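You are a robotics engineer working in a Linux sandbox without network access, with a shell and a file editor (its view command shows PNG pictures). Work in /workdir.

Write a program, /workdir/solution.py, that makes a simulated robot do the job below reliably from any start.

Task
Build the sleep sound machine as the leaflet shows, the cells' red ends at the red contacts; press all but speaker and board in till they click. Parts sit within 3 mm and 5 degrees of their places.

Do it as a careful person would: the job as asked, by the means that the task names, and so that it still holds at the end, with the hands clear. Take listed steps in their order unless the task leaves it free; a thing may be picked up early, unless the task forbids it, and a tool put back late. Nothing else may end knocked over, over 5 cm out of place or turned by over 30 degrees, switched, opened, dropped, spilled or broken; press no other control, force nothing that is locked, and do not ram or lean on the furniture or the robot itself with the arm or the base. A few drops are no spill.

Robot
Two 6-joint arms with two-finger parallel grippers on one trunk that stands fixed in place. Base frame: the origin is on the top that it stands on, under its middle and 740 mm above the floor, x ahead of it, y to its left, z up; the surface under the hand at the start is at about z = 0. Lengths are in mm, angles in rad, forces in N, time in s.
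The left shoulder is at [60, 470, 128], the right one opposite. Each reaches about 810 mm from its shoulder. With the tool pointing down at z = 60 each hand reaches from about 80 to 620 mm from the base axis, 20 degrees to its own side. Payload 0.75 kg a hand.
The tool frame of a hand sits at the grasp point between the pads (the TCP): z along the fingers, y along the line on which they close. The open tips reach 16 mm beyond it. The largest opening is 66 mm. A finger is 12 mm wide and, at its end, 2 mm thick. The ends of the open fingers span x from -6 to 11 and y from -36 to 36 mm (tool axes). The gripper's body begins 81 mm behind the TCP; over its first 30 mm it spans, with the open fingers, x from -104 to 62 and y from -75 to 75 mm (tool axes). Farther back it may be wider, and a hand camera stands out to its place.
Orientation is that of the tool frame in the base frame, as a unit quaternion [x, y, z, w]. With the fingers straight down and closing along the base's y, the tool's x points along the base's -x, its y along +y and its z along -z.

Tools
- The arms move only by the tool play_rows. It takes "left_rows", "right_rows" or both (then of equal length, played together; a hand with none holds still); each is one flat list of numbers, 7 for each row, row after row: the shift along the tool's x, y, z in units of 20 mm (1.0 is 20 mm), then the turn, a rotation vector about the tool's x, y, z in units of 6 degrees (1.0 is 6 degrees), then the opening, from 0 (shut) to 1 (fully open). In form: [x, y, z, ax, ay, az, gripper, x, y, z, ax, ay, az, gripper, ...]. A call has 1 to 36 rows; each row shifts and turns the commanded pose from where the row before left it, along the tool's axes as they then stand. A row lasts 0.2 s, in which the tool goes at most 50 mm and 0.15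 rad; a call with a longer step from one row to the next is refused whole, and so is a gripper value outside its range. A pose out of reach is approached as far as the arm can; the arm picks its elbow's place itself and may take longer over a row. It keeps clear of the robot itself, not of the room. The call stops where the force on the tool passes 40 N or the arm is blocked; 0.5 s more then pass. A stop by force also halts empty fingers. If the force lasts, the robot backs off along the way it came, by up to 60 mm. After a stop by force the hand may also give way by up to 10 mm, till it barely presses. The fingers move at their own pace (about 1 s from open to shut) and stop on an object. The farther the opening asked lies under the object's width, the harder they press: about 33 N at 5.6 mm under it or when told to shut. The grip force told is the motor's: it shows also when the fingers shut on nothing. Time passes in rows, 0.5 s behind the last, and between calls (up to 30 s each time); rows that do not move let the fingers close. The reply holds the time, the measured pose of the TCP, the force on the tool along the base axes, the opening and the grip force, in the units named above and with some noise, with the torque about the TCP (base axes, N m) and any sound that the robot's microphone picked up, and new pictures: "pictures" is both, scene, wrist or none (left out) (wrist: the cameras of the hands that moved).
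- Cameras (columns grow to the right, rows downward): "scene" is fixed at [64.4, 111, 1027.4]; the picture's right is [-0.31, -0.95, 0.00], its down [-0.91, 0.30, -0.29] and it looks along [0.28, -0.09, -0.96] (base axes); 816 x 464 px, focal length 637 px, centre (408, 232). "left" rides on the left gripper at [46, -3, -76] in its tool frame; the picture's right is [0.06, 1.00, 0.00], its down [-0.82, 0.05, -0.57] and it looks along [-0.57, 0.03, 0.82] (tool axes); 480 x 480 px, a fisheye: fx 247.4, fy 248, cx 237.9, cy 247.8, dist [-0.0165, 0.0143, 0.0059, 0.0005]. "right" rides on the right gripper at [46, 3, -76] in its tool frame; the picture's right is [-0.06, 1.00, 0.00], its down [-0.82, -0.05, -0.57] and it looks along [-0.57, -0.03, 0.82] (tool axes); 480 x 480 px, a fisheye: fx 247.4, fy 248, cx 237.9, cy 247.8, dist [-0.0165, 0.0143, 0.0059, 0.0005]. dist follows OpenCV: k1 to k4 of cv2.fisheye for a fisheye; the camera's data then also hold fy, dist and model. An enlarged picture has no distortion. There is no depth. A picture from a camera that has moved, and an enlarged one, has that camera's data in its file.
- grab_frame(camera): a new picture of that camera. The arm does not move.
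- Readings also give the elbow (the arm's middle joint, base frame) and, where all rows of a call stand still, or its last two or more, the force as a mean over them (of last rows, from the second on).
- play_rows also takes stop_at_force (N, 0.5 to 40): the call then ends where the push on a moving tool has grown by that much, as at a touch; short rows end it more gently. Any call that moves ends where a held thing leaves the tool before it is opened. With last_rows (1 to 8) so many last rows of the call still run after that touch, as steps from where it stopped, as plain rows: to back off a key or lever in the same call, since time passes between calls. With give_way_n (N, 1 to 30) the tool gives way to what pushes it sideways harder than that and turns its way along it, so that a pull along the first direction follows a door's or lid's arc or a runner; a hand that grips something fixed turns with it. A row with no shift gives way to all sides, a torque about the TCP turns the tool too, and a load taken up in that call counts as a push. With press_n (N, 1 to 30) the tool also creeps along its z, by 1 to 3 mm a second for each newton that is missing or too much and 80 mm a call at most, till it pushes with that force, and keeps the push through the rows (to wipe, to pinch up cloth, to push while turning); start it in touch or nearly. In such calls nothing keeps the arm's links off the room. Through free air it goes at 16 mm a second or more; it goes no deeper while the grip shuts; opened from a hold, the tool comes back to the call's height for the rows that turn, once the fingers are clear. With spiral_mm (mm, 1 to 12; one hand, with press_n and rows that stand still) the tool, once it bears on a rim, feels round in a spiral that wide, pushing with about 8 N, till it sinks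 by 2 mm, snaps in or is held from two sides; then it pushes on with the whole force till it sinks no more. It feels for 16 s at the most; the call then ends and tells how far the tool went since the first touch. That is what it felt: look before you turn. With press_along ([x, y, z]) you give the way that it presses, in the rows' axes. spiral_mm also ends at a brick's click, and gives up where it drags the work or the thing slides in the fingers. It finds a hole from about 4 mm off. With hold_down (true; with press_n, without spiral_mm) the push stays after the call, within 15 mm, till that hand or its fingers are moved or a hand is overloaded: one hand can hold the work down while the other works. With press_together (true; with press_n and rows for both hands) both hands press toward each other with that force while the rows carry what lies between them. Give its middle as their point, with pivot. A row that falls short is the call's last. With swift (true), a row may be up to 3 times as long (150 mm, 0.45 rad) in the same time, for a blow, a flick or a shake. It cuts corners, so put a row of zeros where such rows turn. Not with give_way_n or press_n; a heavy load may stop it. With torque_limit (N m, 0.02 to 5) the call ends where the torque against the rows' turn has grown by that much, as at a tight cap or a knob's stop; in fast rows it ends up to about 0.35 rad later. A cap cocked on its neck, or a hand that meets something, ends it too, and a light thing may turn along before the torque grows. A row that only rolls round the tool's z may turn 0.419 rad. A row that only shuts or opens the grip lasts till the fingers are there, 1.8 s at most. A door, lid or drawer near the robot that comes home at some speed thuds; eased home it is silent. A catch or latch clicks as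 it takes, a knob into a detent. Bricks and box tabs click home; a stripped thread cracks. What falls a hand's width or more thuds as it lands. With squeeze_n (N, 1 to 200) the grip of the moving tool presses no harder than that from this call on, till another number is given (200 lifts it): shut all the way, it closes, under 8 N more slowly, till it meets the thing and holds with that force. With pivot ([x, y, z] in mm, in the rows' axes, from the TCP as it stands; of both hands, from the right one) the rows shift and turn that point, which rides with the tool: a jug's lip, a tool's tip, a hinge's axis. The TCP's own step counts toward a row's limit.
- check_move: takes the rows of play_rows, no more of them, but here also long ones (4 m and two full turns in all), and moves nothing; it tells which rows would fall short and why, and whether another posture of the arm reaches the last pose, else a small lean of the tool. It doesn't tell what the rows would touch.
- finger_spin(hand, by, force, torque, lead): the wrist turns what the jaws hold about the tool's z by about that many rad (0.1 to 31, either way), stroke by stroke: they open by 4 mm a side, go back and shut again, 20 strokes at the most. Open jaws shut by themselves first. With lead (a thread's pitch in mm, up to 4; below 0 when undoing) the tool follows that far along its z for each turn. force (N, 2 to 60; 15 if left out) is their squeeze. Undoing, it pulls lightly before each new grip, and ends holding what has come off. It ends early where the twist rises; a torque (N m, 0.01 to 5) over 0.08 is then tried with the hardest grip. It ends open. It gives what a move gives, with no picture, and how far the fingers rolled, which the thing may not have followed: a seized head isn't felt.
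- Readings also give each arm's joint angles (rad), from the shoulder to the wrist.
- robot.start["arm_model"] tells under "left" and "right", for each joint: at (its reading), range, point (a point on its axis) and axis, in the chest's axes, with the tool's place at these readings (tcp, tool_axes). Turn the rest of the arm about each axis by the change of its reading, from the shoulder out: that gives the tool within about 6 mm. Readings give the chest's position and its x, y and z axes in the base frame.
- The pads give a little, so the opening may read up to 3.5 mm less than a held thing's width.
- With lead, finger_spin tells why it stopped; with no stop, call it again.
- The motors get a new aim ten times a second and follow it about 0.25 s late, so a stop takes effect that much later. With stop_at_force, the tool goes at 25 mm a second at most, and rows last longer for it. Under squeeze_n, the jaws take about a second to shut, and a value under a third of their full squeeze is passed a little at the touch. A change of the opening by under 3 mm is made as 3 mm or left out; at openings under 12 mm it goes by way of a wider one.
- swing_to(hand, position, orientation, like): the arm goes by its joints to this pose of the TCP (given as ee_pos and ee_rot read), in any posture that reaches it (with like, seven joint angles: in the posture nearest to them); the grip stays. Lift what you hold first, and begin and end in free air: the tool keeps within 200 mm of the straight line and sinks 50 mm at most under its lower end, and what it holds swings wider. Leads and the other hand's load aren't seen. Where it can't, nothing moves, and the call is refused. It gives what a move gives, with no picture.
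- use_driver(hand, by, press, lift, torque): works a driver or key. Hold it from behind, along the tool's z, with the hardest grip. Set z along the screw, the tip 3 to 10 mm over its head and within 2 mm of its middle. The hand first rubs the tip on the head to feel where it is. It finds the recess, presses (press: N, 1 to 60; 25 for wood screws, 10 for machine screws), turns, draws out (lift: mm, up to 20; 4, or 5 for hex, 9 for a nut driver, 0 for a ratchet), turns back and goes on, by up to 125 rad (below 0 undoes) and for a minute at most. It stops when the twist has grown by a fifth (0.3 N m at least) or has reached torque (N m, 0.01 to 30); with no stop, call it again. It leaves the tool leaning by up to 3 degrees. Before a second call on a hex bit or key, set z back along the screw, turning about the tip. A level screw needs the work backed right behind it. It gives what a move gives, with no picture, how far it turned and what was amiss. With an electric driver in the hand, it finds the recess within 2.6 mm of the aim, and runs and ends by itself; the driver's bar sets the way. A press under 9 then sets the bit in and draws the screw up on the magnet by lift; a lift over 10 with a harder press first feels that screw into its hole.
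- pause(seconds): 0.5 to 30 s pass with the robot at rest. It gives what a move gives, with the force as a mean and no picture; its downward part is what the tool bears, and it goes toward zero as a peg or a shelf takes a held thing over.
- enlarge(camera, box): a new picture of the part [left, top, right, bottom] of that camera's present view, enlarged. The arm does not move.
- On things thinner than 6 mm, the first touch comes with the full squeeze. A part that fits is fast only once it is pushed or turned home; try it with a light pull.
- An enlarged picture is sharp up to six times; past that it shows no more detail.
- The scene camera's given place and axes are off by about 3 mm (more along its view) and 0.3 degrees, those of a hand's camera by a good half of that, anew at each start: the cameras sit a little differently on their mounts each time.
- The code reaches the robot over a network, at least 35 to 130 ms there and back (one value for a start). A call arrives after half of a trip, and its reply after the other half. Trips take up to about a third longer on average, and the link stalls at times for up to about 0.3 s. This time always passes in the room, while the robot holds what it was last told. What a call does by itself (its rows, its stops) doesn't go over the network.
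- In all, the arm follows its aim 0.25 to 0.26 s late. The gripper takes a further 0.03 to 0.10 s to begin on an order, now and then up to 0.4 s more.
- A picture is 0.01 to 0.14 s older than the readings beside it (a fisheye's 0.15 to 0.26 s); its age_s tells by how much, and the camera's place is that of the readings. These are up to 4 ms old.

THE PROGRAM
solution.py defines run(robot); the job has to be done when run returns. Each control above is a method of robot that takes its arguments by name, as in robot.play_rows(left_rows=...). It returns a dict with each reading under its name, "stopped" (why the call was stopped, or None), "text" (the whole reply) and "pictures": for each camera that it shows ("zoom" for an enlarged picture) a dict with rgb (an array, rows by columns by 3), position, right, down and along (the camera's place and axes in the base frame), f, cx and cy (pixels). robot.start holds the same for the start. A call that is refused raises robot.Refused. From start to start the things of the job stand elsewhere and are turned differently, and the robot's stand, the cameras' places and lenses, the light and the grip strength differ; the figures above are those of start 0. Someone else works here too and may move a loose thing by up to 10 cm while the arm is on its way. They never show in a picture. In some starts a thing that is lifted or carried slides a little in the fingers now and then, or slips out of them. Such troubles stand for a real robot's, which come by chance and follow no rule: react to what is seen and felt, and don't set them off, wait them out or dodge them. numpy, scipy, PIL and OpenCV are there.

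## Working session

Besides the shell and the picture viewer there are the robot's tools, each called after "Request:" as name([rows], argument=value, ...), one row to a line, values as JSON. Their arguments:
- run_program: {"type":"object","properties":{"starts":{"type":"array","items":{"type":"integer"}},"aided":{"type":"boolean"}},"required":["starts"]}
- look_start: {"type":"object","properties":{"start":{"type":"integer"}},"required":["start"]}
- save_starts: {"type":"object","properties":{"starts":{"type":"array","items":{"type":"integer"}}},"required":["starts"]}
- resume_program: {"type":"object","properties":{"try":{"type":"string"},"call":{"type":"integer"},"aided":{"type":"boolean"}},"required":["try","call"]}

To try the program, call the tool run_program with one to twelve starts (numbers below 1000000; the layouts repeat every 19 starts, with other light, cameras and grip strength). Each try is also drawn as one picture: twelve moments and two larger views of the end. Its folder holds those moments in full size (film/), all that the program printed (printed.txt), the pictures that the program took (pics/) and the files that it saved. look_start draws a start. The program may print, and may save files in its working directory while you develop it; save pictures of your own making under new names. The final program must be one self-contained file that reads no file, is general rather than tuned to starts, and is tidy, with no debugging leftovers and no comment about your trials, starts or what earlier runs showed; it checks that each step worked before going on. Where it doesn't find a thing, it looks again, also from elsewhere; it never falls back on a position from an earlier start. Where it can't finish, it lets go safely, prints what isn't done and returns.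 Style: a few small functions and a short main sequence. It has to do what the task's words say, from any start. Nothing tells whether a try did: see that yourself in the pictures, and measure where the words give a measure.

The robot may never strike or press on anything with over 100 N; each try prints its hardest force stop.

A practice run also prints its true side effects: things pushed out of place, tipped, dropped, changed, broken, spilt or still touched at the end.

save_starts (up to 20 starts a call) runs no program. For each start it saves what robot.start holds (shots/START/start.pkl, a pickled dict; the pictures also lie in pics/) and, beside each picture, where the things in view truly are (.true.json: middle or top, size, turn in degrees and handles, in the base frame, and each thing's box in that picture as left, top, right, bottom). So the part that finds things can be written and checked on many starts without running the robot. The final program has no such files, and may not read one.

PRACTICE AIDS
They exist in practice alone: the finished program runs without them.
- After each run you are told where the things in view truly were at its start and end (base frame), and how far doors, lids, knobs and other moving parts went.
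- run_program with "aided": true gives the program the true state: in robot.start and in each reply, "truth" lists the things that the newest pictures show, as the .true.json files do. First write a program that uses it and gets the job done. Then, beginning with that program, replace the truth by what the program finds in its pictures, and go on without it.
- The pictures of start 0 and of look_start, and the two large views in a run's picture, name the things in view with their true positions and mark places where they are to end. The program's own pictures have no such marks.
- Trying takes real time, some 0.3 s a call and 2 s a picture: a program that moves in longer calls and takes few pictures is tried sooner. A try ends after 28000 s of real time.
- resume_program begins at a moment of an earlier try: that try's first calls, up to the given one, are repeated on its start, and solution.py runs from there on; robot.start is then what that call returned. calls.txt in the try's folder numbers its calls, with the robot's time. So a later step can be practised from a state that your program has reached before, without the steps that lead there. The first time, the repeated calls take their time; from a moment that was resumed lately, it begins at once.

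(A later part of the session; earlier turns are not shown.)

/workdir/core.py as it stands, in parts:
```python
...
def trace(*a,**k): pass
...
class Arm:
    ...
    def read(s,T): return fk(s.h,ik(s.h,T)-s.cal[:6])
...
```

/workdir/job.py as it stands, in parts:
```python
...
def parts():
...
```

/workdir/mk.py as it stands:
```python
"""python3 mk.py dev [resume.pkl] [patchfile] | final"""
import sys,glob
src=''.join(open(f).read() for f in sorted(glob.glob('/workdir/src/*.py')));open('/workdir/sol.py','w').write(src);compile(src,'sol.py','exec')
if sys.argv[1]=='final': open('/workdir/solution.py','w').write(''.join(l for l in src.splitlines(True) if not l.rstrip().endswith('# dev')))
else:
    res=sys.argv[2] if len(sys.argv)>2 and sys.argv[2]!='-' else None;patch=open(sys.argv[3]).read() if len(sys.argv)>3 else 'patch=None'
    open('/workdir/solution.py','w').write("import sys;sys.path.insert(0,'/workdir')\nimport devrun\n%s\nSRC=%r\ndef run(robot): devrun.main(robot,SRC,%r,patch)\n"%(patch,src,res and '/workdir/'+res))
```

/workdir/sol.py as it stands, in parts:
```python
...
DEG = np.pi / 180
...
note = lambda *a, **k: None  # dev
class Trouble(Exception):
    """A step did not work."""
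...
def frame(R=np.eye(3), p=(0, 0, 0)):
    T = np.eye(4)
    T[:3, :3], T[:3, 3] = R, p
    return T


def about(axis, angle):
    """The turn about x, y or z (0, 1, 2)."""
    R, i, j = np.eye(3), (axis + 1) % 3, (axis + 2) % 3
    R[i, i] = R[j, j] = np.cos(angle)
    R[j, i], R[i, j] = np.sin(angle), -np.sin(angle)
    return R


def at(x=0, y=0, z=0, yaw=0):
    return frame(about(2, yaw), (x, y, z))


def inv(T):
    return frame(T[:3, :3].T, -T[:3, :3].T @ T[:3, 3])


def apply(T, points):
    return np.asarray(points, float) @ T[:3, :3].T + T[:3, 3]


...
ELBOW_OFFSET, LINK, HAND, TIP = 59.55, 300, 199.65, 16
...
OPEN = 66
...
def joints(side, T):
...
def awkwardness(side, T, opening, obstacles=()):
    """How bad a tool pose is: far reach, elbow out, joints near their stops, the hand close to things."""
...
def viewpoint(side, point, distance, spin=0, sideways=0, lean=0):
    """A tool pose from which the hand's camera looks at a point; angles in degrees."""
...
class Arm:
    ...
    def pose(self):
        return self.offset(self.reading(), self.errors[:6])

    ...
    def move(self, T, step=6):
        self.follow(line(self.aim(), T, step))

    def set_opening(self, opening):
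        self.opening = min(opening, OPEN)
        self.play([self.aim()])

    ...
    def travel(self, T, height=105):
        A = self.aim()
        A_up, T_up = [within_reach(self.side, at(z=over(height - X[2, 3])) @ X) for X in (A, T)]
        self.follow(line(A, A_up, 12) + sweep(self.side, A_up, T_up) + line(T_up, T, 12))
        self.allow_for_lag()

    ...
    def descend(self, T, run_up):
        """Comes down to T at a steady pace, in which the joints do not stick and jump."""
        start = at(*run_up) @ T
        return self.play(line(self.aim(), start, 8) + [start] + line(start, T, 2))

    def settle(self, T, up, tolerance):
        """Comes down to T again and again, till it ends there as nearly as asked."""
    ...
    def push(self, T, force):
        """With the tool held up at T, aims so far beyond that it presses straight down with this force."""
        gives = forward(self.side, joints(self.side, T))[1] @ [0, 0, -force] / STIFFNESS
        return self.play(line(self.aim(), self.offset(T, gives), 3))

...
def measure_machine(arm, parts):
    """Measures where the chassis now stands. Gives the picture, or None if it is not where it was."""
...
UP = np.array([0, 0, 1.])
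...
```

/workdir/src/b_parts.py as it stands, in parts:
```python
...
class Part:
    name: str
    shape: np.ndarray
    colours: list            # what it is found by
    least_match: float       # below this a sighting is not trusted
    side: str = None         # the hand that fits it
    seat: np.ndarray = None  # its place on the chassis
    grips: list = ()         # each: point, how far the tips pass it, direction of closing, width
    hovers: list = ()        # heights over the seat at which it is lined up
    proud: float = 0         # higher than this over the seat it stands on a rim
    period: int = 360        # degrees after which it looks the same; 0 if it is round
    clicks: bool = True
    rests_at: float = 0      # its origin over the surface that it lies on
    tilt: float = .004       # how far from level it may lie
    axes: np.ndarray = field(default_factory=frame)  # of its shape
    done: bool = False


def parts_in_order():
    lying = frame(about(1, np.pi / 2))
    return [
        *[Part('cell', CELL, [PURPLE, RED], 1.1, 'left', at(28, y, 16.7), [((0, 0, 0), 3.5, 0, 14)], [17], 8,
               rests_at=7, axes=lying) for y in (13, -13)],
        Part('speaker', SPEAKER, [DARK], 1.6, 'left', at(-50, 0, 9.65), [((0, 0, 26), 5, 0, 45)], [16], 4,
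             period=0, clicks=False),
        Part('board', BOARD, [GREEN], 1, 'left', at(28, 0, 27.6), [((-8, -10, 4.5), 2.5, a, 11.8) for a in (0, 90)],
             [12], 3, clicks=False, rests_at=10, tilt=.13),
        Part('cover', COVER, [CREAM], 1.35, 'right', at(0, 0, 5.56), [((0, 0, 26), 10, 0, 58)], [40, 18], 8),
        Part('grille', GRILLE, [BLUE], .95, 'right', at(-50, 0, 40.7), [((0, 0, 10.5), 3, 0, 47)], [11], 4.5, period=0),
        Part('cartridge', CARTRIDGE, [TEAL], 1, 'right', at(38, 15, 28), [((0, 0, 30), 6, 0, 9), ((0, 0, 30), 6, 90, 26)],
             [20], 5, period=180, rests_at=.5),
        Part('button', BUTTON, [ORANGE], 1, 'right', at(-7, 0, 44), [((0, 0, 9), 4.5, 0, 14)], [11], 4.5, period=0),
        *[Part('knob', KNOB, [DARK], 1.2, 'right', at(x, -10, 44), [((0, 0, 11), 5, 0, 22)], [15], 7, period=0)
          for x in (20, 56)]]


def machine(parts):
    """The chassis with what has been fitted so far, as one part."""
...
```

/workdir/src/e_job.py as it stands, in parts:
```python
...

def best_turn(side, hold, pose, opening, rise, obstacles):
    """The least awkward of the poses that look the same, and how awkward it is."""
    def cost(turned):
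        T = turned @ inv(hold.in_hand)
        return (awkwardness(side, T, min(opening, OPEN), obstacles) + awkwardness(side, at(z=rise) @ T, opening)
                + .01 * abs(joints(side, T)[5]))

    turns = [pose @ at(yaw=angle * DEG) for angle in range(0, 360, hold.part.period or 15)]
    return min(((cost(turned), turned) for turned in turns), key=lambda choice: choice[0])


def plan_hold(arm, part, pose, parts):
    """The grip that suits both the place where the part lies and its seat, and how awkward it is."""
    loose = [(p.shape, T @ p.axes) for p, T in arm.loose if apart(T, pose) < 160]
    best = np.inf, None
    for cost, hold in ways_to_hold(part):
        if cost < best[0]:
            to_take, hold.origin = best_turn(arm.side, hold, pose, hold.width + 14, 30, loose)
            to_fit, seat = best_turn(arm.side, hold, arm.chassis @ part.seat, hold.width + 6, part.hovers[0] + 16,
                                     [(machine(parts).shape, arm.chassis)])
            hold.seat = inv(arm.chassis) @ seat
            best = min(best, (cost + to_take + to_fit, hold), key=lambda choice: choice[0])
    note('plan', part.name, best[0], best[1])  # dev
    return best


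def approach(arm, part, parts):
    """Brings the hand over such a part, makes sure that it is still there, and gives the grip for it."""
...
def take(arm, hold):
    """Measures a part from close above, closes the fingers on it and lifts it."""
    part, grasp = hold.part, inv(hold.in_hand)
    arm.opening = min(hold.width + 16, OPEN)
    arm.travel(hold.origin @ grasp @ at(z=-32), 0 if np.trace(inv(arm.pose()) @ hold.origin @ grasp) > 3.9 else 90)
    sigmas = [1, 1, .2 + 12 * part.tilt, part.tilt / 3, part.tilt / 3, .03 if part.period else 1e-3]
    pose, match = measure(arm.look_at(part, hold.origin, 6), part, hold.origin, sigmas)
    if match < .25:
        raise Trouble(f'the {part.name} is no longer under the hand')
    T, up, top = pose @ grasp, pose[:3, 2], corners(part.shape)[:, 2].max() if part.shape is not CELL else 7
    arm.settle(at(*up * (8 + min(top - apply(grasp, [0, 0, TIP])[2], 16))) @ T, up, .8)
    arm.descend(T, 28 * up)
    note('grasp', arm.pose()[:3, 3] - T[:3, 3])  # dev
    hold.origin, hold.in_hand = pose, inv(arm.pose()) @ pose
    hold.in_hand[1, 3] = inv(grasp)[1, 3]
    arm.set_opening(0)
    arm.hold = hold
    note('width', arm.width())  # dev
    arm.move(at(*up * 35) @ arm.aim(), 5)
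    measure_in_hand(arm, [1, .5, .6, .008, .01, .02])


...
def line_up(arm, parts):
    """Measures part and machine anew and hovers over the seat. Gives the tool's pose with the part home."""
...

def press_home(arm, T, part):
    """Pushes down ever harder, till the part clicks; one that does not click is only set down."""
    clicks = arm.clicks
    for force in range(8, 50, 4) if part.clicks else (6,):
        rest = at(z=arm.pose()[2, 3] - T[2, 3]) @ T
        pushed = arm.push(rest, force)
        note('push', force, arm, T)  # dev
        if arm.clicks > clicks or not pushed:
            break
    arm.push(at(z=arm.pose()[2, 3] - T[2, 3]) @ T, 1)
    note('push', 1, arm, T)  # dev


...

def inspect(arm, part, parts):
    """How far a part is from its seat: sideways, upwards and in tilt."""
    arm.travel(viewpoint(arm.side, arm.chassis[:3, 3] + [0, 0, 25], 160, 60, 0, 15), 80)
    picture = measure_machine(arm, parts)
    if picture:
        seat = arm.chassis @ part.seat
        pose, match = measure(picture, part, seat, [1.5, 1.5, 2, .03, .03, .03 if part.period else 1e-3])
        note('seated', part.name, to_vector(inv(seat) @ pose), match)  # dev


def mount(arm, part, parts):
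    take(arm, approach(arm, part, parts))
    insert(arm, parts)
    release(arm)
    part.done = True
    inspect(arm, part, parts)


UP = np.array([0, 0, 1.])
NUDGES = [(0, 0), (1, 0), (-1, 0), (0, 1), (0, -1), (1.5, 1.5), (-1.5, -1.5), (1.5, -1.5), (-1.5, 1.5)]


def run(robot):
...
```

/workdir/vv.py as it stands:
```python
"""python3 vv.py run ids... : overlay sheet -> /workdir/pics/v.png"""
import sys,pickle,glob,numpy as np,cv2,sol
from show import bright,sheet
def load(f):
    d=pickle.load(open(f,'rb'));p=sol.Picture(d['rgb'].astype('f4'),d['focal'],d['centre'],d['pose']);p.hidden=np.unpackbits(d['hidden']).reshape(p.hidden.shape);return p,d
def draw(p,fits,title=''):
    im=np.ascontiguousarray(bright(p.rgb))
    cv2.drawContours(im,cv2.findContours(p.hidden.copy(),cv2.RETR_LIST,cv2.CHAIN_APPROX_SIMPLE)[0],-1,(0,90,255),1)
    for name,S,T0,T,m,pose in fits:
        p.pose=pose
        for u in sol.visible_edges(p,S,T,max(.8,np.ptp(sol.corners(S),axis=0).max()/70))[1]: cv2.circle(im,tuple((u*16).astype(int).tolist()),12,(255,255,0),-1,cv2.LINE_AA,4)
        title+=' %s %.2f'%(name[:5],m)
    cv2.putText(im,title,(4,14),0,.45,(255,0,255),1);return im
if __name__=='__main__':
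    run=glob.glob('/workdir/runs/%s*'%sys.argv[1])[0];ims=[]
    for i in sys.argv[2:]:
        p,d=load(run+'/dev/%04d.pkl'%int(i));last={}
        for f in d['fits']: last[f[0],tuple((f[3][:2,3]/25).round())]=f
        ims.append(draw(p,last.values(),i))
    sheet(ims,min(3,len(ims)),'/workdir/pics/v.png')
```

Request:
run_program(starts=[0], aided=true)

```text
start 0: the program ran to its end; ended at 562 s after 197 calls; force stops 0; side effects: hush board is still touched; hush cover is still touched; picture: runs/020_start0/film.png
truly, at the start (base frame, mm): sound machine chassis middle [357.0, 25.0, 17.0], turned 17.0 degrees; small speaker middle [273.0, 222.0, 19.0], turned -89.0 degrees; circuit board middle [371.0, 354.0, 25.0], turned 169.0 degrees; lithium cell middle [248.0, 327.0, 11.0], turned -89.0 degrees; lithium cell middle [293.0, 328.0, 11.0], turned 91.0 degrees; sound machine cover middle [389.0, -260.0, 25.0], turned -96.0 degrees; speaker grille middle [292.0, -195.0, 12.0], turned -96.0 degrees; sound cartridge middle [318.0, -313.0, 23.0], turned -96.0 degrees; power button middle [316.0, -258.0, 11.0], turned -96.0 degrees; control knob middle [267.0, -248.0, 12.0], turned -96.0 degrees; control knob middle [166.0, -340.0, 8.0], turned -150.0 degrees; cover tray middle [332.0, -254.0, 6.0], turned -96.0 degrees; cell tray middle [319.0, 276.0, 7.0], turned -89.0 degrees; leaflet middle [584.0, 38.0, 133.0], turned -95.0 degrees
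truly, at the end (base frame, mm): sound machine chassis middle [351.0, 38.0, 17.0], turned 8.0 degrees; small speaker middle [301.0, 31.0, 25.0], turned -112.0 degrees; circuit board middle [341.0, 424.0, 179.0], turned -87.0 degrees; lithium cell middle [380.0, 29.0, 17.0], turned 8.0 degrees; lithium cell middle [377.0, 55.0, 18.0], turned 8.0 degrees; sound machine cover middle [195.0, -2.0, 216.0], turned 74.0 degrees; speaker grille middle [292.0, -195.0, 12.0], turned -96.0 degrees; sound cartridge middle [318.0, -313.0, 23.0], turned -96.0 degrees; power button middle [316.0, -258.0, 11.0], turned -96.0 degrees; control knob middle [267.0, -248.0, 12.0], turned -96.0 degrees; control knob middle [166.0, -340.0, 8.0], turned -150.0 degrees; cell tray middle [319.0, 277.0, 7.0], turned -88.0 degrees; cover tray middle [332.0, -254.0, 6.0], turned -96.0 degrees; leaflet middle [584.0, 38.0, 133.0], turned -95.0 degrees
```

```bash
cd /workdir; sed -n '/=====/,$p' runs/020*/log.txt | cut -c1-200
```

```text
===== 0 call 38 t 114
  match 40 cell 0.84+1.07 [249.5 327.2  11.3] -88
  match 40 cell 0.86+1.14 [294.3 328.1  11.1] 91
  match 40 cell 0.46+0.46 [250.2 290.9  11.3] 91
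  match 40 speaker 1.14+1.13 [273.9 222.5   3.3] -0
  match 40 speaker 0.62+0.29 [344.9 349.1   4. ] -0
  match 40 speaker 0.58+0.34 [392.3 341.7   3.9] 0
  match 40 board 0.57+0.89 [373.1 351.6  11. ] 169
  survey (290, 270) [('cell', 294, 328), ('cell', 249, 327), ('speaker', 274, 223), ('board', 373, 352)]
  plan cell 0.2 axis [-0.  0. -1.] w 14
  match 42 cell 0.84+0.69 [293.9 328.3  10.4] 91
  plan cell 0.2 axis [-0.  0. -1.] w 14
  fit 44 cell 0.47 [-0.05 -0.34 -0.1  -0.28 -0.02  0.  ]
   settle [ 0.88 -0.87  0.71]
   settle [-0.03  0.84 -0.2 ]
   settle [-0.72  0.84  0.4 ]
   settle [0.08 0.24 0.  ]
   grasp [ 0.63  0.11 -0.8 ]
   width 12.8
  fit 52 cell 0.59 [-1.62 -0.   -0.52  0.08 -0.61  0.01]
  held [-0.51 -0.   -1.62  0.01  0.61  0.08] 0.59
  fit 54 cell 0.74 [-0.8  -0.15  0.62 -0.09  0.24 -0.01]
  held [ 0.6   0.15 -0.8  -0.01 -0.24 -0.09] 0.74
  fit 55 chassis 0.83 [-0.07 -0.21 -0.02  0.07  0.   -0.04]
  fit 55 chassis 0.83 [ 0.   -0.   -0.02  0.07 -0.    0.  ]
   settle [-1.27 -1.01 -0.04]
   settle [-0.17 -0.61 -0.64]
   settle [-0.28  0.9  -3.55]
   settle [ 0.43 -0.    0.35]
  push 0 [ 0.69 -0.34  4.18 -0.32 -0.24  0.22] F [-1.1  1.3 11.2] 12.8
   [62] heard: snap
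  push 8 [ 0.74  0.58  1.27 -0.31 -0.13  0.09] F [ 4.6 -5.4  5.9] 12.8
  push 1 [ 0.68  0.83  0.96 -0.18 -0.03  0.22] F [ 1.4 -2.7  6.8] 12.8
  fit 67 chassis 0.81 [ 0.28  1.49  0.01  0.02 -0.02  0.68]
  fit 67 chassis 0.81 [-0.   -0.   -0.02  0.07 -0.01 -0.  ]
  fit 67 cell 0.55 [ 1.47 -0.63  0.91 -1.16 -2.36  0.11]
SEATED cell [ 0.91 -0.63 -1.47  0.11 -2.36  1.16] 0.55
TRUTH [('chassis', [357.0, 26.0, 17.0], 17.0, 0, [0.0, 34.0]), ('um cell', [248.0, 327.0, 11.0], -89.0, 0, [4.0, 18.0]), ('um cell', [379.0, 47.0, 18.0], 18.0, 7, [9.0, 26.0])]
===== 1 call 67 t 199
  plan cell 11.9 axis [ 0.53 -0.   -0.85] w 14
  match 69 cell 0.83+0.93 [249. 328.  12.] -88
  plan cell 11.9 axis [ 0.53 -0.   -0.85] w 14
  fit 71 cell 1.03 [-0.44  0.18 -0.3   0.11  0.07 -0.01]
   settle [-0.39 -0.53 -0.03]
   grasp [ 0.03 -0.86  0.56]
   width 12.8
  fit 76 cell 0.90 [ 1.18 -0.15  0.86  0.43 -0.82  0.21]
  held [ 0.1   0.16  1.45 -0.05  0.82  0.47] 0.90
  fit 79 cell 0.93 [-0.03  0.02 -0.04 -0.01 -0.1   0.  ]
  held [-0.02 -0.02 -0.05  0.01  0.1  -0.01] 0.93
  fit 80 chassis 0.88 [-0.19  0.01 -0.35 -0.17 -0.09 -0.05]
  fit 80 chassis 0.88 [-0.01 -0.01 -0.35 -0.12 -0.1  -0.  ]
   settle [-0.87 -0.2   2.28]
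   settle [-0.08 -0.81 -1.92]
   settle [ 0.43  1.09 -0.42]
   settle [ 0.53  0.89 -0.62]
   settle [ 0.43 -0.51 -1.32]
  push 0 [ 0.72 -0.89  5.38 -0.4  -0.57  0.24] F [-0.8 -0.5  9.3] 12.8
  push 8 [ 0.62 -0.44  4.46 -0.21 -0.46  0.04] F [ 1.2 -3.1  9.6] 12.8
  push 12 [ 0.7  -0.34  1.81 -0.18 -0.21 -0.32] F [ 2.3 -4.   8. ] 12.8
   [90] heard: snap
  push 16 [ 0.41  0.1   0.11 -0.07 -0.22 -0.29] F [ 1.1 -3.  15.4] 12.8
  push 1 [ 0.41  0.1   0.21 -0.07 -0.22 -0.29] F [-0.8  2.8  3.7] 12.8
  fit 95 chassis 0.78 [0.66 1.22 0.31 0.15 0.08 0.76]
  fit 95 chassis 0.78 [-0.    0.01 -0.02  0.07 -0.02 -0.  ]
  fit 95 cell 0.71 [-3.73  1.61 -2.13  1.    2.27 -0.36]
SEATED cell [-2.13  1.61  3.73 -0.36  2.27 -1.  ] 0.71
TRUTH [('chassis', [357.0, 28.0, 17.0], 18.0, 0, [0.0, 34.0]), ('um cell', [387.0, 24.0, 17.0], 18.0, 0, [10.0, 24.0]), ('um cell', [379.0, 49.0, 18.0], 18.0, 8, [9.0, 26.0])]
===== 2 call 95 t 268
  plan speaker 0.0 axis [ 0.  0. -1.] w 45
  match 97 speaker 0.90+1.28 [273.5 222.5   4. ] -0
  plan speaker 0.0 axis [ 0.  0. -1.] w 45
  fit 99 speaker 1.04 [-0.08  0.03 -0.18  0.01 -0.07  0.  ]
   settle [-0.6  -0.02  0.28]
   grasp [ 0.73 -0.09 -0.52]
   width 43.6
  fit 104 speaker 1.11 [-0.07  0.09  0.25 -0.14 -0.01  0.82]
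  held [ 0.07  0.16 -0.25  0.14 -0.01 -0.82] 1.11
  fit 106 speaker 1.12 [-0.03 -0.02  0.02 -0.03  0.03  0.2 ]
  held [ 0.02 -0.01 -0.02  0.03  0.03 -0.2 ] 1.12
  fit 107 chassis 0.78 [ 0.13  0.09  0.36 -0.1   0.01 -0.03]
  fit 107 chassis 0.78 [-0.   -0.    0.34 -0.04 -0.   -0.  ]
   settle [ 0.43 -0.54 -0.23]
   settle [-0.07  0.16 -1.93]
  push 0 [-0.1  -0.39  1.85 -0.3  -0.08 -0.03] F [ 0.9 -0.9  2.4] 43.6
  push 6 [-0.57  0.09 -0.53 -0.05  0.16 -0.03] F [ 3.2 -4.9  6. ] 43.6
  push 1 [-0.66  0.12 -0.43 -0.05  0.16 -0.03] F [-1.6  2.   3.6] 43.6
  fit 117 chassis 0.73 [-0.21  0.04  0.05 -0.26 -0.29  0.14]
  fit 117 chassis 0.73 [ 0.    0.    0.38 -0.29 -0.3  -0.  ]
  fit 117 speaker 1.32 [-0.21  0.15  0.18  0.16  0.43 -0.  ]
SEATED speaker [-0.21  0.15  0.18  0.16  0.43 -0.  ] 1.32
TRUTH [('chassis', [357.0, 28.0, 17.0], 18.0, 0, [0.0, 34.0]), ('speaker', [309.0, 12.0, 25.0], -102.0, 0, [10.0, 40.0])]
===== 3 call 117 t 312
  plan board 7.2 axis [-0.   -0.28 -0.96] w 11.8
  match 119 board 0.67+0.75 [372.3 351.3  12.1] 170
  plan board 7.2 axis [-0.   -0.28 -0.96] w 11.8
  fit 121 board 0.70 [-0.12 -0.11  0.2   0.06  0.   -0.18]
   settle [0.22 2.   0.54]
   settle [-0.58 -0.91 -1.26]
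   settle [ 0.22 -0.09  0.13]
   grasp [ 1.54 -0.76  0.68]
   width 10.8
  fit 128 board 0.60 [-0.    0.01  0.67  0.08  0.11 -0.26]
  held [ 0.15  0.04 -0.66 -0.18 -0.08  0.22] 0.60
  fit 131 board 0.71 [-0.06 -0.26 -0.03 -0.4  -0.02  0.23]
  held [ 0.26  0.02  0.04  0.08  0.4  -0.22] 0.71
  fit 132 chassis 0.90 [ 0.01 -0.38  0.06  0.04  0.08 -0.  ]
  fit 132 chassis 0.90 [ 0.    0.01  0.45 -0.21 -0.17 -0.02]
   settle [-1.17 -0.01  1.61]
   settle [-1.19  0.07 -1.27]
   settle [-0.88 -0.62  0.02]
   settle [-1.18 -0.42 -0.98]
   settle [-0.48 -1.02  1.12]
  push 0 [-0.24 -0.52 -0.68 -0.13 -0.06 -0.14] F [-0.1 -0.7  6.4] 10.8
  push 6 [-0.2  -0.59 -1.01 -0.26  0.13 -0.16] F [ 1.5 -3.   8. ] 10.8
  push 1 [-0.29 -0.12 -1.02 -0.07  0.23 -0.43] F [ 1.1 -1.1  6. ] 10.8
  fit 145 chassis 0.09 [ 4.46  2.98  0.18  0.01 -0.05 -0.82]
  fit 145 chassis 0.09 [-0.03  0.08  0.25  0.01 -0.05 -0.16]
===== 4 call 145 t 382
  match 148 chassis 0.71+0.69 [351.9  39.6  -0.1] 7
  match 148 chassis 0.49+0.29 [261.8   2.9   0.1] -144
  match 148 chassis 0.25+0.13 [292. 182.   0.] 14
  match 150 cover 0.51+1.13 [ 390.2 -259.8    2.1] -96
  match 150 grille 0.76+0.75 [ 292.7 -194.8    3.2] -0
  match 150 cartridge 0.53+0.71 [ 318.2 -313.7    4.4] 84
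  match 150 button 0.67+0.84 [ 316.7 -257.6    3.6] 0
  match 150 knob 0.91+1.02 [ 267.4 -247.9    4.4] -0
  match 150 knob 0.43+0.34 [ 428.  -310.9    0.1] 0
  match 150 knob 0.62+0.47 [ 407.8 -193.6   -0.2] 0
  survey (290, -230) [('cover', 390, -260), ('grille', 293, -195), ('cartridge', 318, -314), ('button', 317, -258), ('knob', 267, -248)]
  plan cover 14.8 axis [ 0.41  0.   -0.91] w 58
  match 152 cover 0.61+0.88 [ 390.2 -259.9    3.4] -96
  plan cover 14.7 axis [ 0.41  0.   -0.91] w 58
  fit 154 cover 0.85 [ 0.07 -0.01 -0.08  0.06 -0.02 -0.14]
   settle [-0.87 -1.32 -1.95]
   settle [ 0.03 -0.61  0.55]
   grasp [0.99 1.07 2.32]
   width 57.0
  fit 160 cover 0.91 [ 0.1  -0.04  0.87  0.27  0.12 -0.08]
  held [-0.49 -0.17 -0.73 -0.22  0.12  0.18] 0.91
  fit 162 cover 0.86 [ 0.01  0.05  0.02 -0.2   0.08  0.09]
  held [-0.05  0.14  0.    0.15  0.08 -0.16] 0.86
  fit 163 chassis 0.12 [-3.18 -4.95 -0.15 -0.01 -0.01  1.83]
  fit 163 chassis 0.11 [-0.02 -0.02 -0.09 -0.04 -0.05 -0.  ]
  match 165 chassis 0.41+0.09 [387.4 123.1  -0.1] 69
  match 165 chassis 0.39+0.10 [278.  -18.9   0.3] -106
  match 165 chassis 0.34+0.08 [284.6 133.2  -0.1] 92
  match 167 chassis 0.72+0.10 [274.2 157.1  -0.1] 94
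  match 167 chassis 0.60+0.06 [ 208.3 -117.8    0.1] -97
  match 167 chassis 0.59+0.31 [302.3 -18.3  -0.1] -90
  fit 169 cover 0.91 [-0.04 -0.15 -0.09  0.01 -0.09 -0.06]
  held [ 0.11 -0.16  0.05  0.02 -0.09  0.06] 0.91
  fit 170 chassis 0.03 [ 0.26  3.52 -0.13 -0.    0.03  1.67]
  fit 170 chassis 0.04 [-0.34 -0.04 -0.07 -0.   -0.   -0.19]
  match 172 chassis 0.55+0.10 [354.8 124.6  -0.2] 68
  match 172 chassis 0.28+0.12 [464.1  15.6   0. ] -57
  match 172 chassis 0.43+0.08 [294.4 -20.8  -0.1] -111
  match 174 chassis 0.71+0.09 [275.7 154.5   0.1] 93
  match 174 chassis 0.57+0.16 [451.1 172.6  -0.1] 101
  match 174 chassis 0.57+0.07 [ 210.4 -118.9   -0. ] -101
  match 176 chassis 0.48+0.06 [216.9  69.2   0.2] 107
  match 176 chassis 0.48+0.11 [223.4 240.4   0.2] -123
  match 176 chassis 0.32+0.09 [392.1 110.2  -0.1] 49
  match 178 chassis 0.43+0.08 [377.8  26.5  -0.1] 65
  match 178 chassis 0.44+0.11 [ 238.  -264.8   -0. ] -106
  match 178 chassis 0.25+0.12 [455.5 -82.4   0. ] 104
  match 180 chassis 0.52+0.09 [388.  162.5   0. ] -93
  match 180 chassis 0.37+0.39 [367.   40.6  -0.5] 8
  match 180 chassis 0.28+0.10 [255.5 -15.    0.1] -134
  match 182 chassis 0.86+0.11 [134.7 158.4   0.1] 112
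  match 182 chassis 0.66+0.09 [  94.3 -104.7   -0.1] -80
  match 182 chassis 0.47+0.12 [356.5 140.9   0.2] -7
  fit 184 cover 0.91 [ 0.05 -0.19  0.05 -0.8  -0.07  0.  ]
  held [-0.03  0.2  -0.04  0.73 -0.08 -0.32] 0.91
  fit 185 chassis 0.00 [0. 0. 0. 0. 0. 0.]
  fit 185 chassis 0.00 [0. 0. 0. 0. 0. 0.]
  match 187 chassis 0.60+0.09 [ 44.1 255.   -0.1] 100
  match 187 chassis 0.52+0.14 [181.6 293.7  -0. ] 82
  match 187 chassis 0.44+0.12 [ 88.7 125.4   0.4] -6
  match 189 chassis 0.70+0.09 [273.2 158.3   0. ] 94
  match 189 chassis 0.54+0.16 [455.3 182.7   0.1] 93
  match 189 chassis 0.55+0.31 [301.8 -18.5  -0.1] -90
  match 191 chassis 0.53+0.08 [220.4  65.9  -0. ] 104
  match 191 chassis 0.49+0.10 [228.5 239.7   0.2] 59
  match 191 chassis 0.36+0.09 [392.7 108.7  -0. ] -132
  match 193 chassis 0.47+0.10 [375.9  29.3   0.1] 64
  match 193 chassis 0.46+0.10 [ 237.4 -268.7    0.1] -105
  match 193 chassis 0.26+0.11 [453.5 -73.   -0.1] -77
  match 195 chassis 0.51+0.10 [394.5 165.7   0.1] -92
  match 195 chassis 0.39+0.37 [371.3  41.    0.4] 7
  match 195 chassis 0.29+0.09 [256.3 -17.    0. ] 51
  match 197 chassis 0.83+0.08 [129.1 148.9  -0.1] 99
  match 197 chassis 0.67+0.13 [327.1 168.6  -0. ] -6
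  match 197 chassis 0.50+0.10 [181.1  36.9   0.1] -87
Traceback (most recent call last):
  File "/workdir/devrun.py", line 57, in main
    else: sol.run(P)
          ~~~~~~~^^^
  File "sol.py", line 980, in run
    build(arms, parts)
    ~~~~~^^^^^^^^^^^^^
  File "sol.py", line 991, in build
    mount(arms[part.side], part, parts)
    ~~~~~^^^^^^^^^^^^^^^^^^^^^^^^^^^^^^
  File "sol.py", line 964, in mount
    insert(arm, parts)
    ~~~~~~^^^^^^^^^^^^
  File "sol.py", line 933, in insert
    home = line_up(arm, parts)
  File "sol.py", line 914, in line_up
    raise Trouble('the chassis does not show clearly')
sol.Trouble: the chassis does not show clearly
END t 562 calls 197
```

```bash
cd /workdir; python3 vv.py 020 44 52 54 67 95 145; cat runs/020*/calls.txt | sed -n 138,146p | cut -c1-200
```

```text
138 366.4 s play_rows
139 370.6 s play_rows
140 371.7 s play_rows
141 373.0 s play_rows
142 374.8 s play_rows
143 377.2 s play_rows
144 381.7 s play_rows
145 381.7 s enlarge
146 386.5 s play_rows
```

View /workdir/pics/v.png

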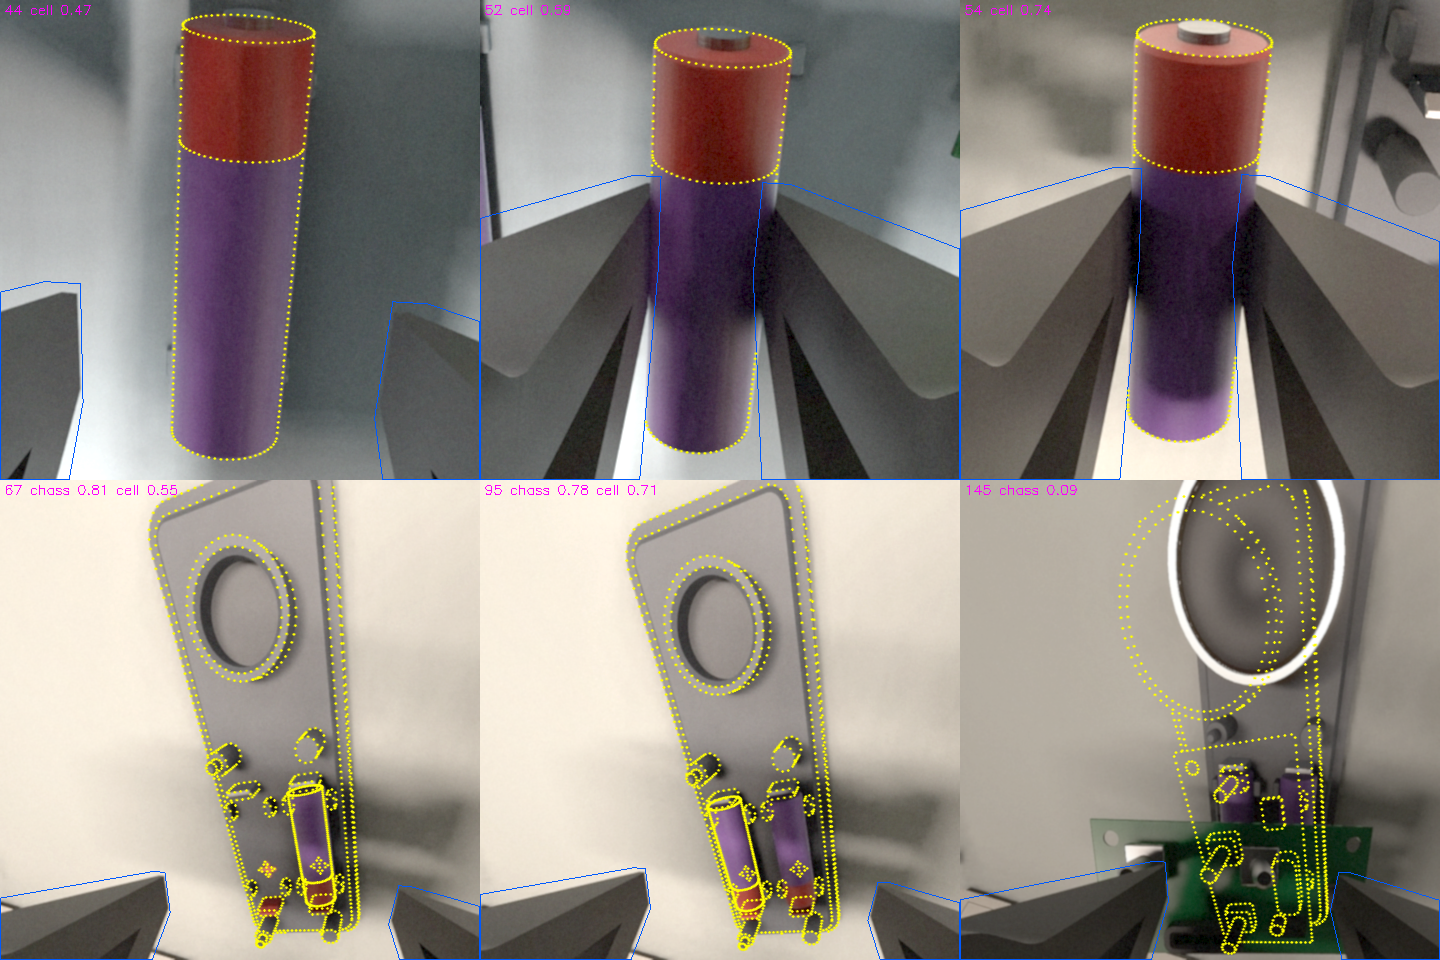

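```bash
cd /workdir; cat > exp1.py <<'E'
def patch(sol):
    import numpy as np
    from sol import at,frame,about,inv,apply,UP,DEG,TIP,viewpoint
    def build(arms,parts):
        arm=arms['left'];p=parts[0];P=arm.robot
        def truth():
            arm.travel(viewpoint(arm.side, arm.chassis[:3, 3] + [0, 0, 25], 160, 60, 0, 15), 80);sol.measure_machine(arm,parts)
            print('TRUTH',[(t['name'][-7:],t['centre'],t['yaw'],t['tilt'],t['foot_top_z']) for t in P.truth or [] if 'chassis' in t['name'] or 'lith' in t['name']])
        for x in(-14,14):
            arm.opening=5;S=arm.chassis@p.seat
            T=min((S@frame(about(2,a)@about(1,np.pi),(x,0,6.5))@at(-3.3,0,-TIP) for a in(0,np.pi)),key=lambda T:sol.awkwardness('left',T,5))
            arm.travel(at(z=30)@T);arm.settle(at(z=8)@T,UP,.8);arm.descend(at(z=-1)@T,25*UP)
            for F in(5,10,15,20,25):
                arm.push(at(z=arm.pose()[2,3]-T[2,3])@T,F);sol.note('push',F,arm,T)
            arm.move(at(z=40)@T);arm.opening=66;truth()
    sol.build=build
E
python3 mk.py dev runs/020_start0/state1.pkl exp1.py
```

```text
(no output)
```

Request:
resume_program(try="020_start0", call=67, aided=true)

```text
start 0: the program ran to its end; ended at 278 s after 28 calls; force stops 0; side effects: none; picture: runs/021_start0/film.png
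truly, at the start (base frame, mm): sound machine chassis middle [357.0, 25.0, 17.0], turned 17.0 degrees; small speaker middle [273.0, 222.0, 19.0], turned -89.0 degrees; circuit board middle [371.0, 354.0, 25.0], turned 169.0 degrees; lithium cell middle [248.0, 327.0, 11.0], turned -89.0 degrees; lithium cell middle [293.0, 328.0, 11.0], turned 91.0 degrees; sound machine cover middle [389.0, -260.0, 25.0], turned -96.0 degrees; speaker grille middle [292.0, -195.0, 12.0], turned -96.0 degrees; sound cartridge middle [318.0, -313.0, 23.0], turned -96.0 degrees; power button middle [316.0, -258.0, 11.0], turned -96.0 degrees; control knob middle [267.0, -248.0, 12.0], turned -96.0 degrees; control knob middle [166.0, -340.0, 8.0], turned -150.0 degrees; cover tray middle [332.0, -254.0, 6.0], turned -96.0 degrees; cell tray middle [319.0, 276.0, 7.0], turned -89.0 degrees; leaflet middle [584.0, 38.0, 133.0], turned -95.0 degrees
truly, at the end (base frame, mm): sound machine chassis middle [355.0, 30.0, 17.0], turned 18.0 degrees; small speaker middle [273.0, 222.0, 19.0], turned -89.0 degrees; circuit board middle [371.0, 354.0, 25.0], turned 169.0 degrees; lithium cell middle [248.0, 327.0, 11.0], turned -89.0 degrees; lithium cell middle [377.0, 51.0, 17.0], turned 18.0 degrees; sound machine cover middle [389.0, -260.0, 25.0], turned -96.0 degrees; speaker grille middle [292.0, -195.0, 12.0], turned -96.0 degrees; sound cartridge middle [318.0, -313.0, 23.0], turned -96.0 degrees; power button middle [316.0, -258.0, 11.0], turned -96.0 degrees; control knob middle [267.0, -248.0, 12.0], turned -96.0 degrees; control knob middle [166.0, -340.0, 8.0], turned -150.0 degrees; leaflet middle [584.0, 38.0, 133.0], turned -95.0 degrees; cell tray middle [319.0, 276.0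, 7.0], turned -89.0 degrees; cover tray middle [332.0, -254.0, 6.0], turned -96.0 degrees
```

```bash
cd /workdir; cat runs/021*/log.txt | cut -c1-200
```

```text
   settle [ 0.81 -1.66  0.46]
   settle [-1.3   0.94 -4.64]
   settle [ 0.41 -1.26  1.66]
   settle [-0.8   0.44 -1.84]
   settle [-0.1  -0.56 -1.14]
  push 5 [-0.81  0.55  0.56] F [ 2.8 -2.7  1.8] 5.9
  push 10 [-1.11  0.65 -0.44] F [-2.5  3.6  7.1] 6.2
  push 15 [-1.11  0.54 -0.53] F [ 5.  -6.  16.1] 5.9
  push 20 [-1.21  0.74 -0.63] F [-0.5 -0.2 15.5] 6.6
  push 25 [-1.21  0.64 -0.73] F [ 2.5 -3.6 21. ] 6.6
  fit 82 chassis 0.82 [-0.57  2.4   0.1   0.05 -0.03  0.17]
  fit 82 chassis 0.82 [ 0.   -0.    0.09  0.11 -0.04 -0.  ]
TRUTH [('chassis', [356.0, 28.0, 17.0], 17.0, 0, [0.0, 34.0]), ('um cell', [248.0, 327.0, 11.0], -89.0, 0, [4.0, 18.0]), ('um cell', [378.0, 49.0, 17.0], 17.0, 1, [10.0, 24.0])]
   settle [ 1.32 -0.73 -1.08]
   settle [-0.68  1.47 -2.18]
   settle [ 0.22  0.17 -1.88]
  push 5 [ 0.11  0.37 -0.08] F [ 0.3 -1.7  3.9] 5.1
  push 10 [ 0.11  0.47 -0.38] F [ 4.5 -5.4 12.8] 5.1
  push 15 [ 0.01  0.67 -0.37] F [-1.8  2.3 13.5] 5.5
  push 20 [ 0.01  0.67 -0.47] F [ 5.4 -6.6 20. ] 5.5
  push 25 [-0.09  0.67 -0.47] F [ 4.3 -3.9 23. ] 5.5
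  fit 95 chassis 0.82 [-0.45  1.65  0.16  0.04  0.03  0.6 ]
  fit 95 chassis 0.82 [ 0.   -0.01  0.23  0.12 -0.01 -0.  ]
TRUTH [('chassis', [355.0, 30.0, 17.0], 18.0, 0, [0.0, 34.0]), ('um cell', [248.0, 327.0, 11.0], -89.0, 0, [4.0, 18.0]), ('um cell', [377.0, 51.0, 17.0], 18.0, 2, [10.0, 24.0])]
END t 278 calls 95
```

```bash
cd /workdir; python3 - <<'E'
p='/workdir/src/e_job.py';s=open(p).read()
s=s.replace("""    arm.opening = min(hold.width + 16, OPEN)
    arm.travel(hold.origin @ grasp @ at(z=-32), 0 if np.trace(inv(arm.pose()) @ hold.origin @ grasp) > 3.9 else 90)
""","""    arm.opening = min(hold.width + SLACK, OPEN)
    arm.travel(hold.origin @ grasp @ at(z=-32), 85)
""")
s=s.replace("""def best_turn(side, hold, pose, opening, rise, obstacles):""","""def best_turn(side, hold, pose, rise, obstacles):""")
s=s.replace("""        T = turned @ inv(hold.in_hand)
        return (awkwardness(side, T, min(opening, OPEN), obstacles) + awkwardness(side, at(z=rise) @ T, opening)""","""        T, opening = turned @ inv(hold.in_hand), min(hold.width + SLACK, OPEN)
        return (awkwardness(side, T, opening, obstacles) + awkwardness(side, at(z=rise) @ T, opening)""")
s=s.replace("pose, hold.width + 14, 30, loose)","pose, 30, loose)").replace("part.seat, hold.width + 6, part.hovers[0] + 16,","part.seat, part.hovers[0] + 16,")
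a=s.index("def press_home");b=s.index("def inspect")
s=s[:a]+'''def press(arm, T, least, most, clicks):
    """Pushes down from T ever harder: with `least` newtons, and on up to `most` till there is a new click."""
    for force in range(4, most + 1, 4):
        pushed = arm.push(at(z=arm.pose()[2, 3] - T[2, 3]) @ T, force)
        note('push', force, arm, T)  # dev
        if not pushed or (force >= least and arm.clicks > clicks):
            break
    arm.push(at(z=arm.pose()[2, 3] - T[2, 3]) @ T, 1)
    note('push', 1, arm, T)  # dev


def insert(arm, parts):
    """Lowers the held part into its seat, trying a little to each side if it stands on a rim."""
    hold, part, clicks = arm.hold, arm.hold.part, arm.clicks
    home = line_up(arm, parts)
    for nudge in NUDGES:
        T = at(*nudge) @ home
        arm.descend(at(z=-2) @ T, (part.hovers[-1] + 16) * UP)
        note('push', 0, arm, home)  # dev
        if arm.pose()[2, 3] - T[2, 3] < part.proud:
            return press(arm, T, 16, (24 if part.presses else 48) if part.clicks else 4, clicks)
    raise Trouble(f'the {part.name} does not go into its seat')


def release(arm):
    arm.set_opening(arm.hold.width + SLACK)
    arm.hold = None
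    arm.move(at(z=45) @ arm.pose(), 4)


def press_with_fingertips(arm, part, point, parts, clicks):
    spot, built = apply(arm.chassis @ part.seat, point), [(machine(parts).shape, at(z=-4) @ arm.chassis)]
    poses = [(abs(pitch), frame(about(2, yaw * DEG) @ about(1, np.pi + pitch * DEG), spot)
              @ at(-3.3 + 5 * np.sign(pitch), 0, -TIP)) for pitch in (0, -8, 8, -16, 16, -24, 24) for yaw in range(0, 360, 15)]
    T = min(poses, key=lambda p: p[0] + awkwardness(arm.side, p[1], 0, built) + abs(joints(arm.side, p[1])[5]))[1]
    arm.opening = 0
    arm.travel(at(z=25) @ T, 80)
    arm.settle(at(z=10) @ T, UP, 1)
    arm.descend(T, 26 * UP)
    press(arm, T, 20, 48, clicks)
    arm.move(at(z=30) @ T)


'''+s[b:]
s=s.replace("""    take(arm, approach(arm, part, parts))
    insert(arm, parts)
    release(arm)
    part.done = True
    inspect(arm, part, parts)
""","""    take(arm, approach(arm, part, parts))
    clicks = arm.clicks
    insert(arm, parts)
    release(arm)
    part.done = True
    inspect(arm, part, parts)
    for point in part.presses:
        press_with_fingertips(arm, part, point, parts, clicks)
    if part.presses:
        inspect(arm, part, parts)
""")
s=s.replace("""    arm.travel(viewpoint(arm.side, arm.chassis[:3, 3] + [0, 0, 25], 160, 60, 0, 15), 80)
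""","""    arm.travel(viewpoint(arm.side, arm.chassis[:3, 3] + [0, 0, 25], 160, 60, 0, 15), 80)
    arm.set_opening(OPEN)
""")
s=s.replace("UP = np.array([0, 0, 1.])","UP, SLACK = np.array([0, 0, 1.]), 11")
open(p,'w').write(s)
p='/workdir/src/b_parts.py';s=open(p).read()
s=s.replace("""    period: int = 360 ""","""    presses: list = ()       # where the fingertips press it home
    period: int = 360 """)
s=s.replace("""[17], 8,
               rests_at=7""","""[17], 8,
               [(-14, 0, 7), (14, 0, 7)], rests_at=7""")
s=s.replace("[11], 4.5, period=0),\n        Part('cartridge'","[11], 4.5,\n             [(0, 0, 15)], period=0),\n        Part('cartridge'")
s=s.replace("[20], 5, period=180","[20], 5, [(0, 0, 37)], period=180").replace("[11], 4.5, period=0),\n        *[","[11], 4.5,\n             [(0, 0, 13)], period=0),\n        *[").replace("[15], 7, period=0)\n          for x","[15], 7,\n               [(0, 0, 16)], period=0) for x")
open(p,'w').write(s)
E
python3 mk.py dev runs/020_start0/state3.pkl
```

```text
(no output)
```

Request:
resume_program(try="020_start0", call=117, aided=true)

```text
start 0: the program ran to its end; ended at 670 s after 138 calls; force stops 0; side effects: hush cartridge is still touched; hush cartridge does not stay where it was left; picture: runs/022_start0/film.png
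truly, at the start (base frame, mm): sound machine chassis middle [357.0, 25.0, 17.0], turned 17.0 degrees; small speaker middle [273.0, 222.0, 19.0], turned -89.0 degrees; circuit board middle [371.0, 354.0, 25.0], turned 169.0 degrees; lithium cell middle [248.0, 327.0, 11.0], turned -89.0 degrees; lithium cell middle [293.0, 328.0, 11.0], turned 91.0 degrees; sound machine cover middle [389.0, -260.0, 25.0], turned -96.0 degrees; speaker grille middle [292.0, -195.0, 12.0], turned -96.0 degrees; sound cartridge middle [318.0, -313.0, 23.0], turned -96.0 degrees; power button middle [316.0, -258.0, 11.0], turned -96.0 degrees; control knob middle [267.0, -248.0, 12.0], turned -96.0 degrees; control knob middle [166.0, -340.0, 8.0], turned -150.0 degrees; cover tray middle [332.0, -254.0, 6.0], turned -96.0 degrees; cell tray middle [319.0, 276.0, 7.0], turned -89.0 degrees; leaflet middle [584.0, 38.0, 133.0], turned -95.0 degrees
truly, at the end (base frame, mm): sound machine chassis middle [356.0, 25.0, 17.0], turned 18.0 degrees; circuit board middle [382.0, 32.0, 41.0], turned 19.0 degrees; lithium cell middle [378.0, 46.0, 17.0], turned 18.0 degrees; sound machine cover middle [356.0, 25.0, 27.0], turned 18.0 degrees; speaker grille middle [308.0, 9.0, 49.0], turned 72.0 degrees; sound cartridge middle [388.0, 55.0, 59.0], turned 18.0 degrees; power button middle [313.0, -261.0, 11.0], turned -96.0 degrees; control knob middle [264.0, -251.0, 12.0], turned -96.0 degrees; leaflet middle [584.0, 38.0, 133.0], turned -95.0 degrees; cell tray middle [319.0, 276.0, 7.0], turned -89.0 degrees; cover tray middle [328.0, -258.0, 6.0], turned -96.0 degrees
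```

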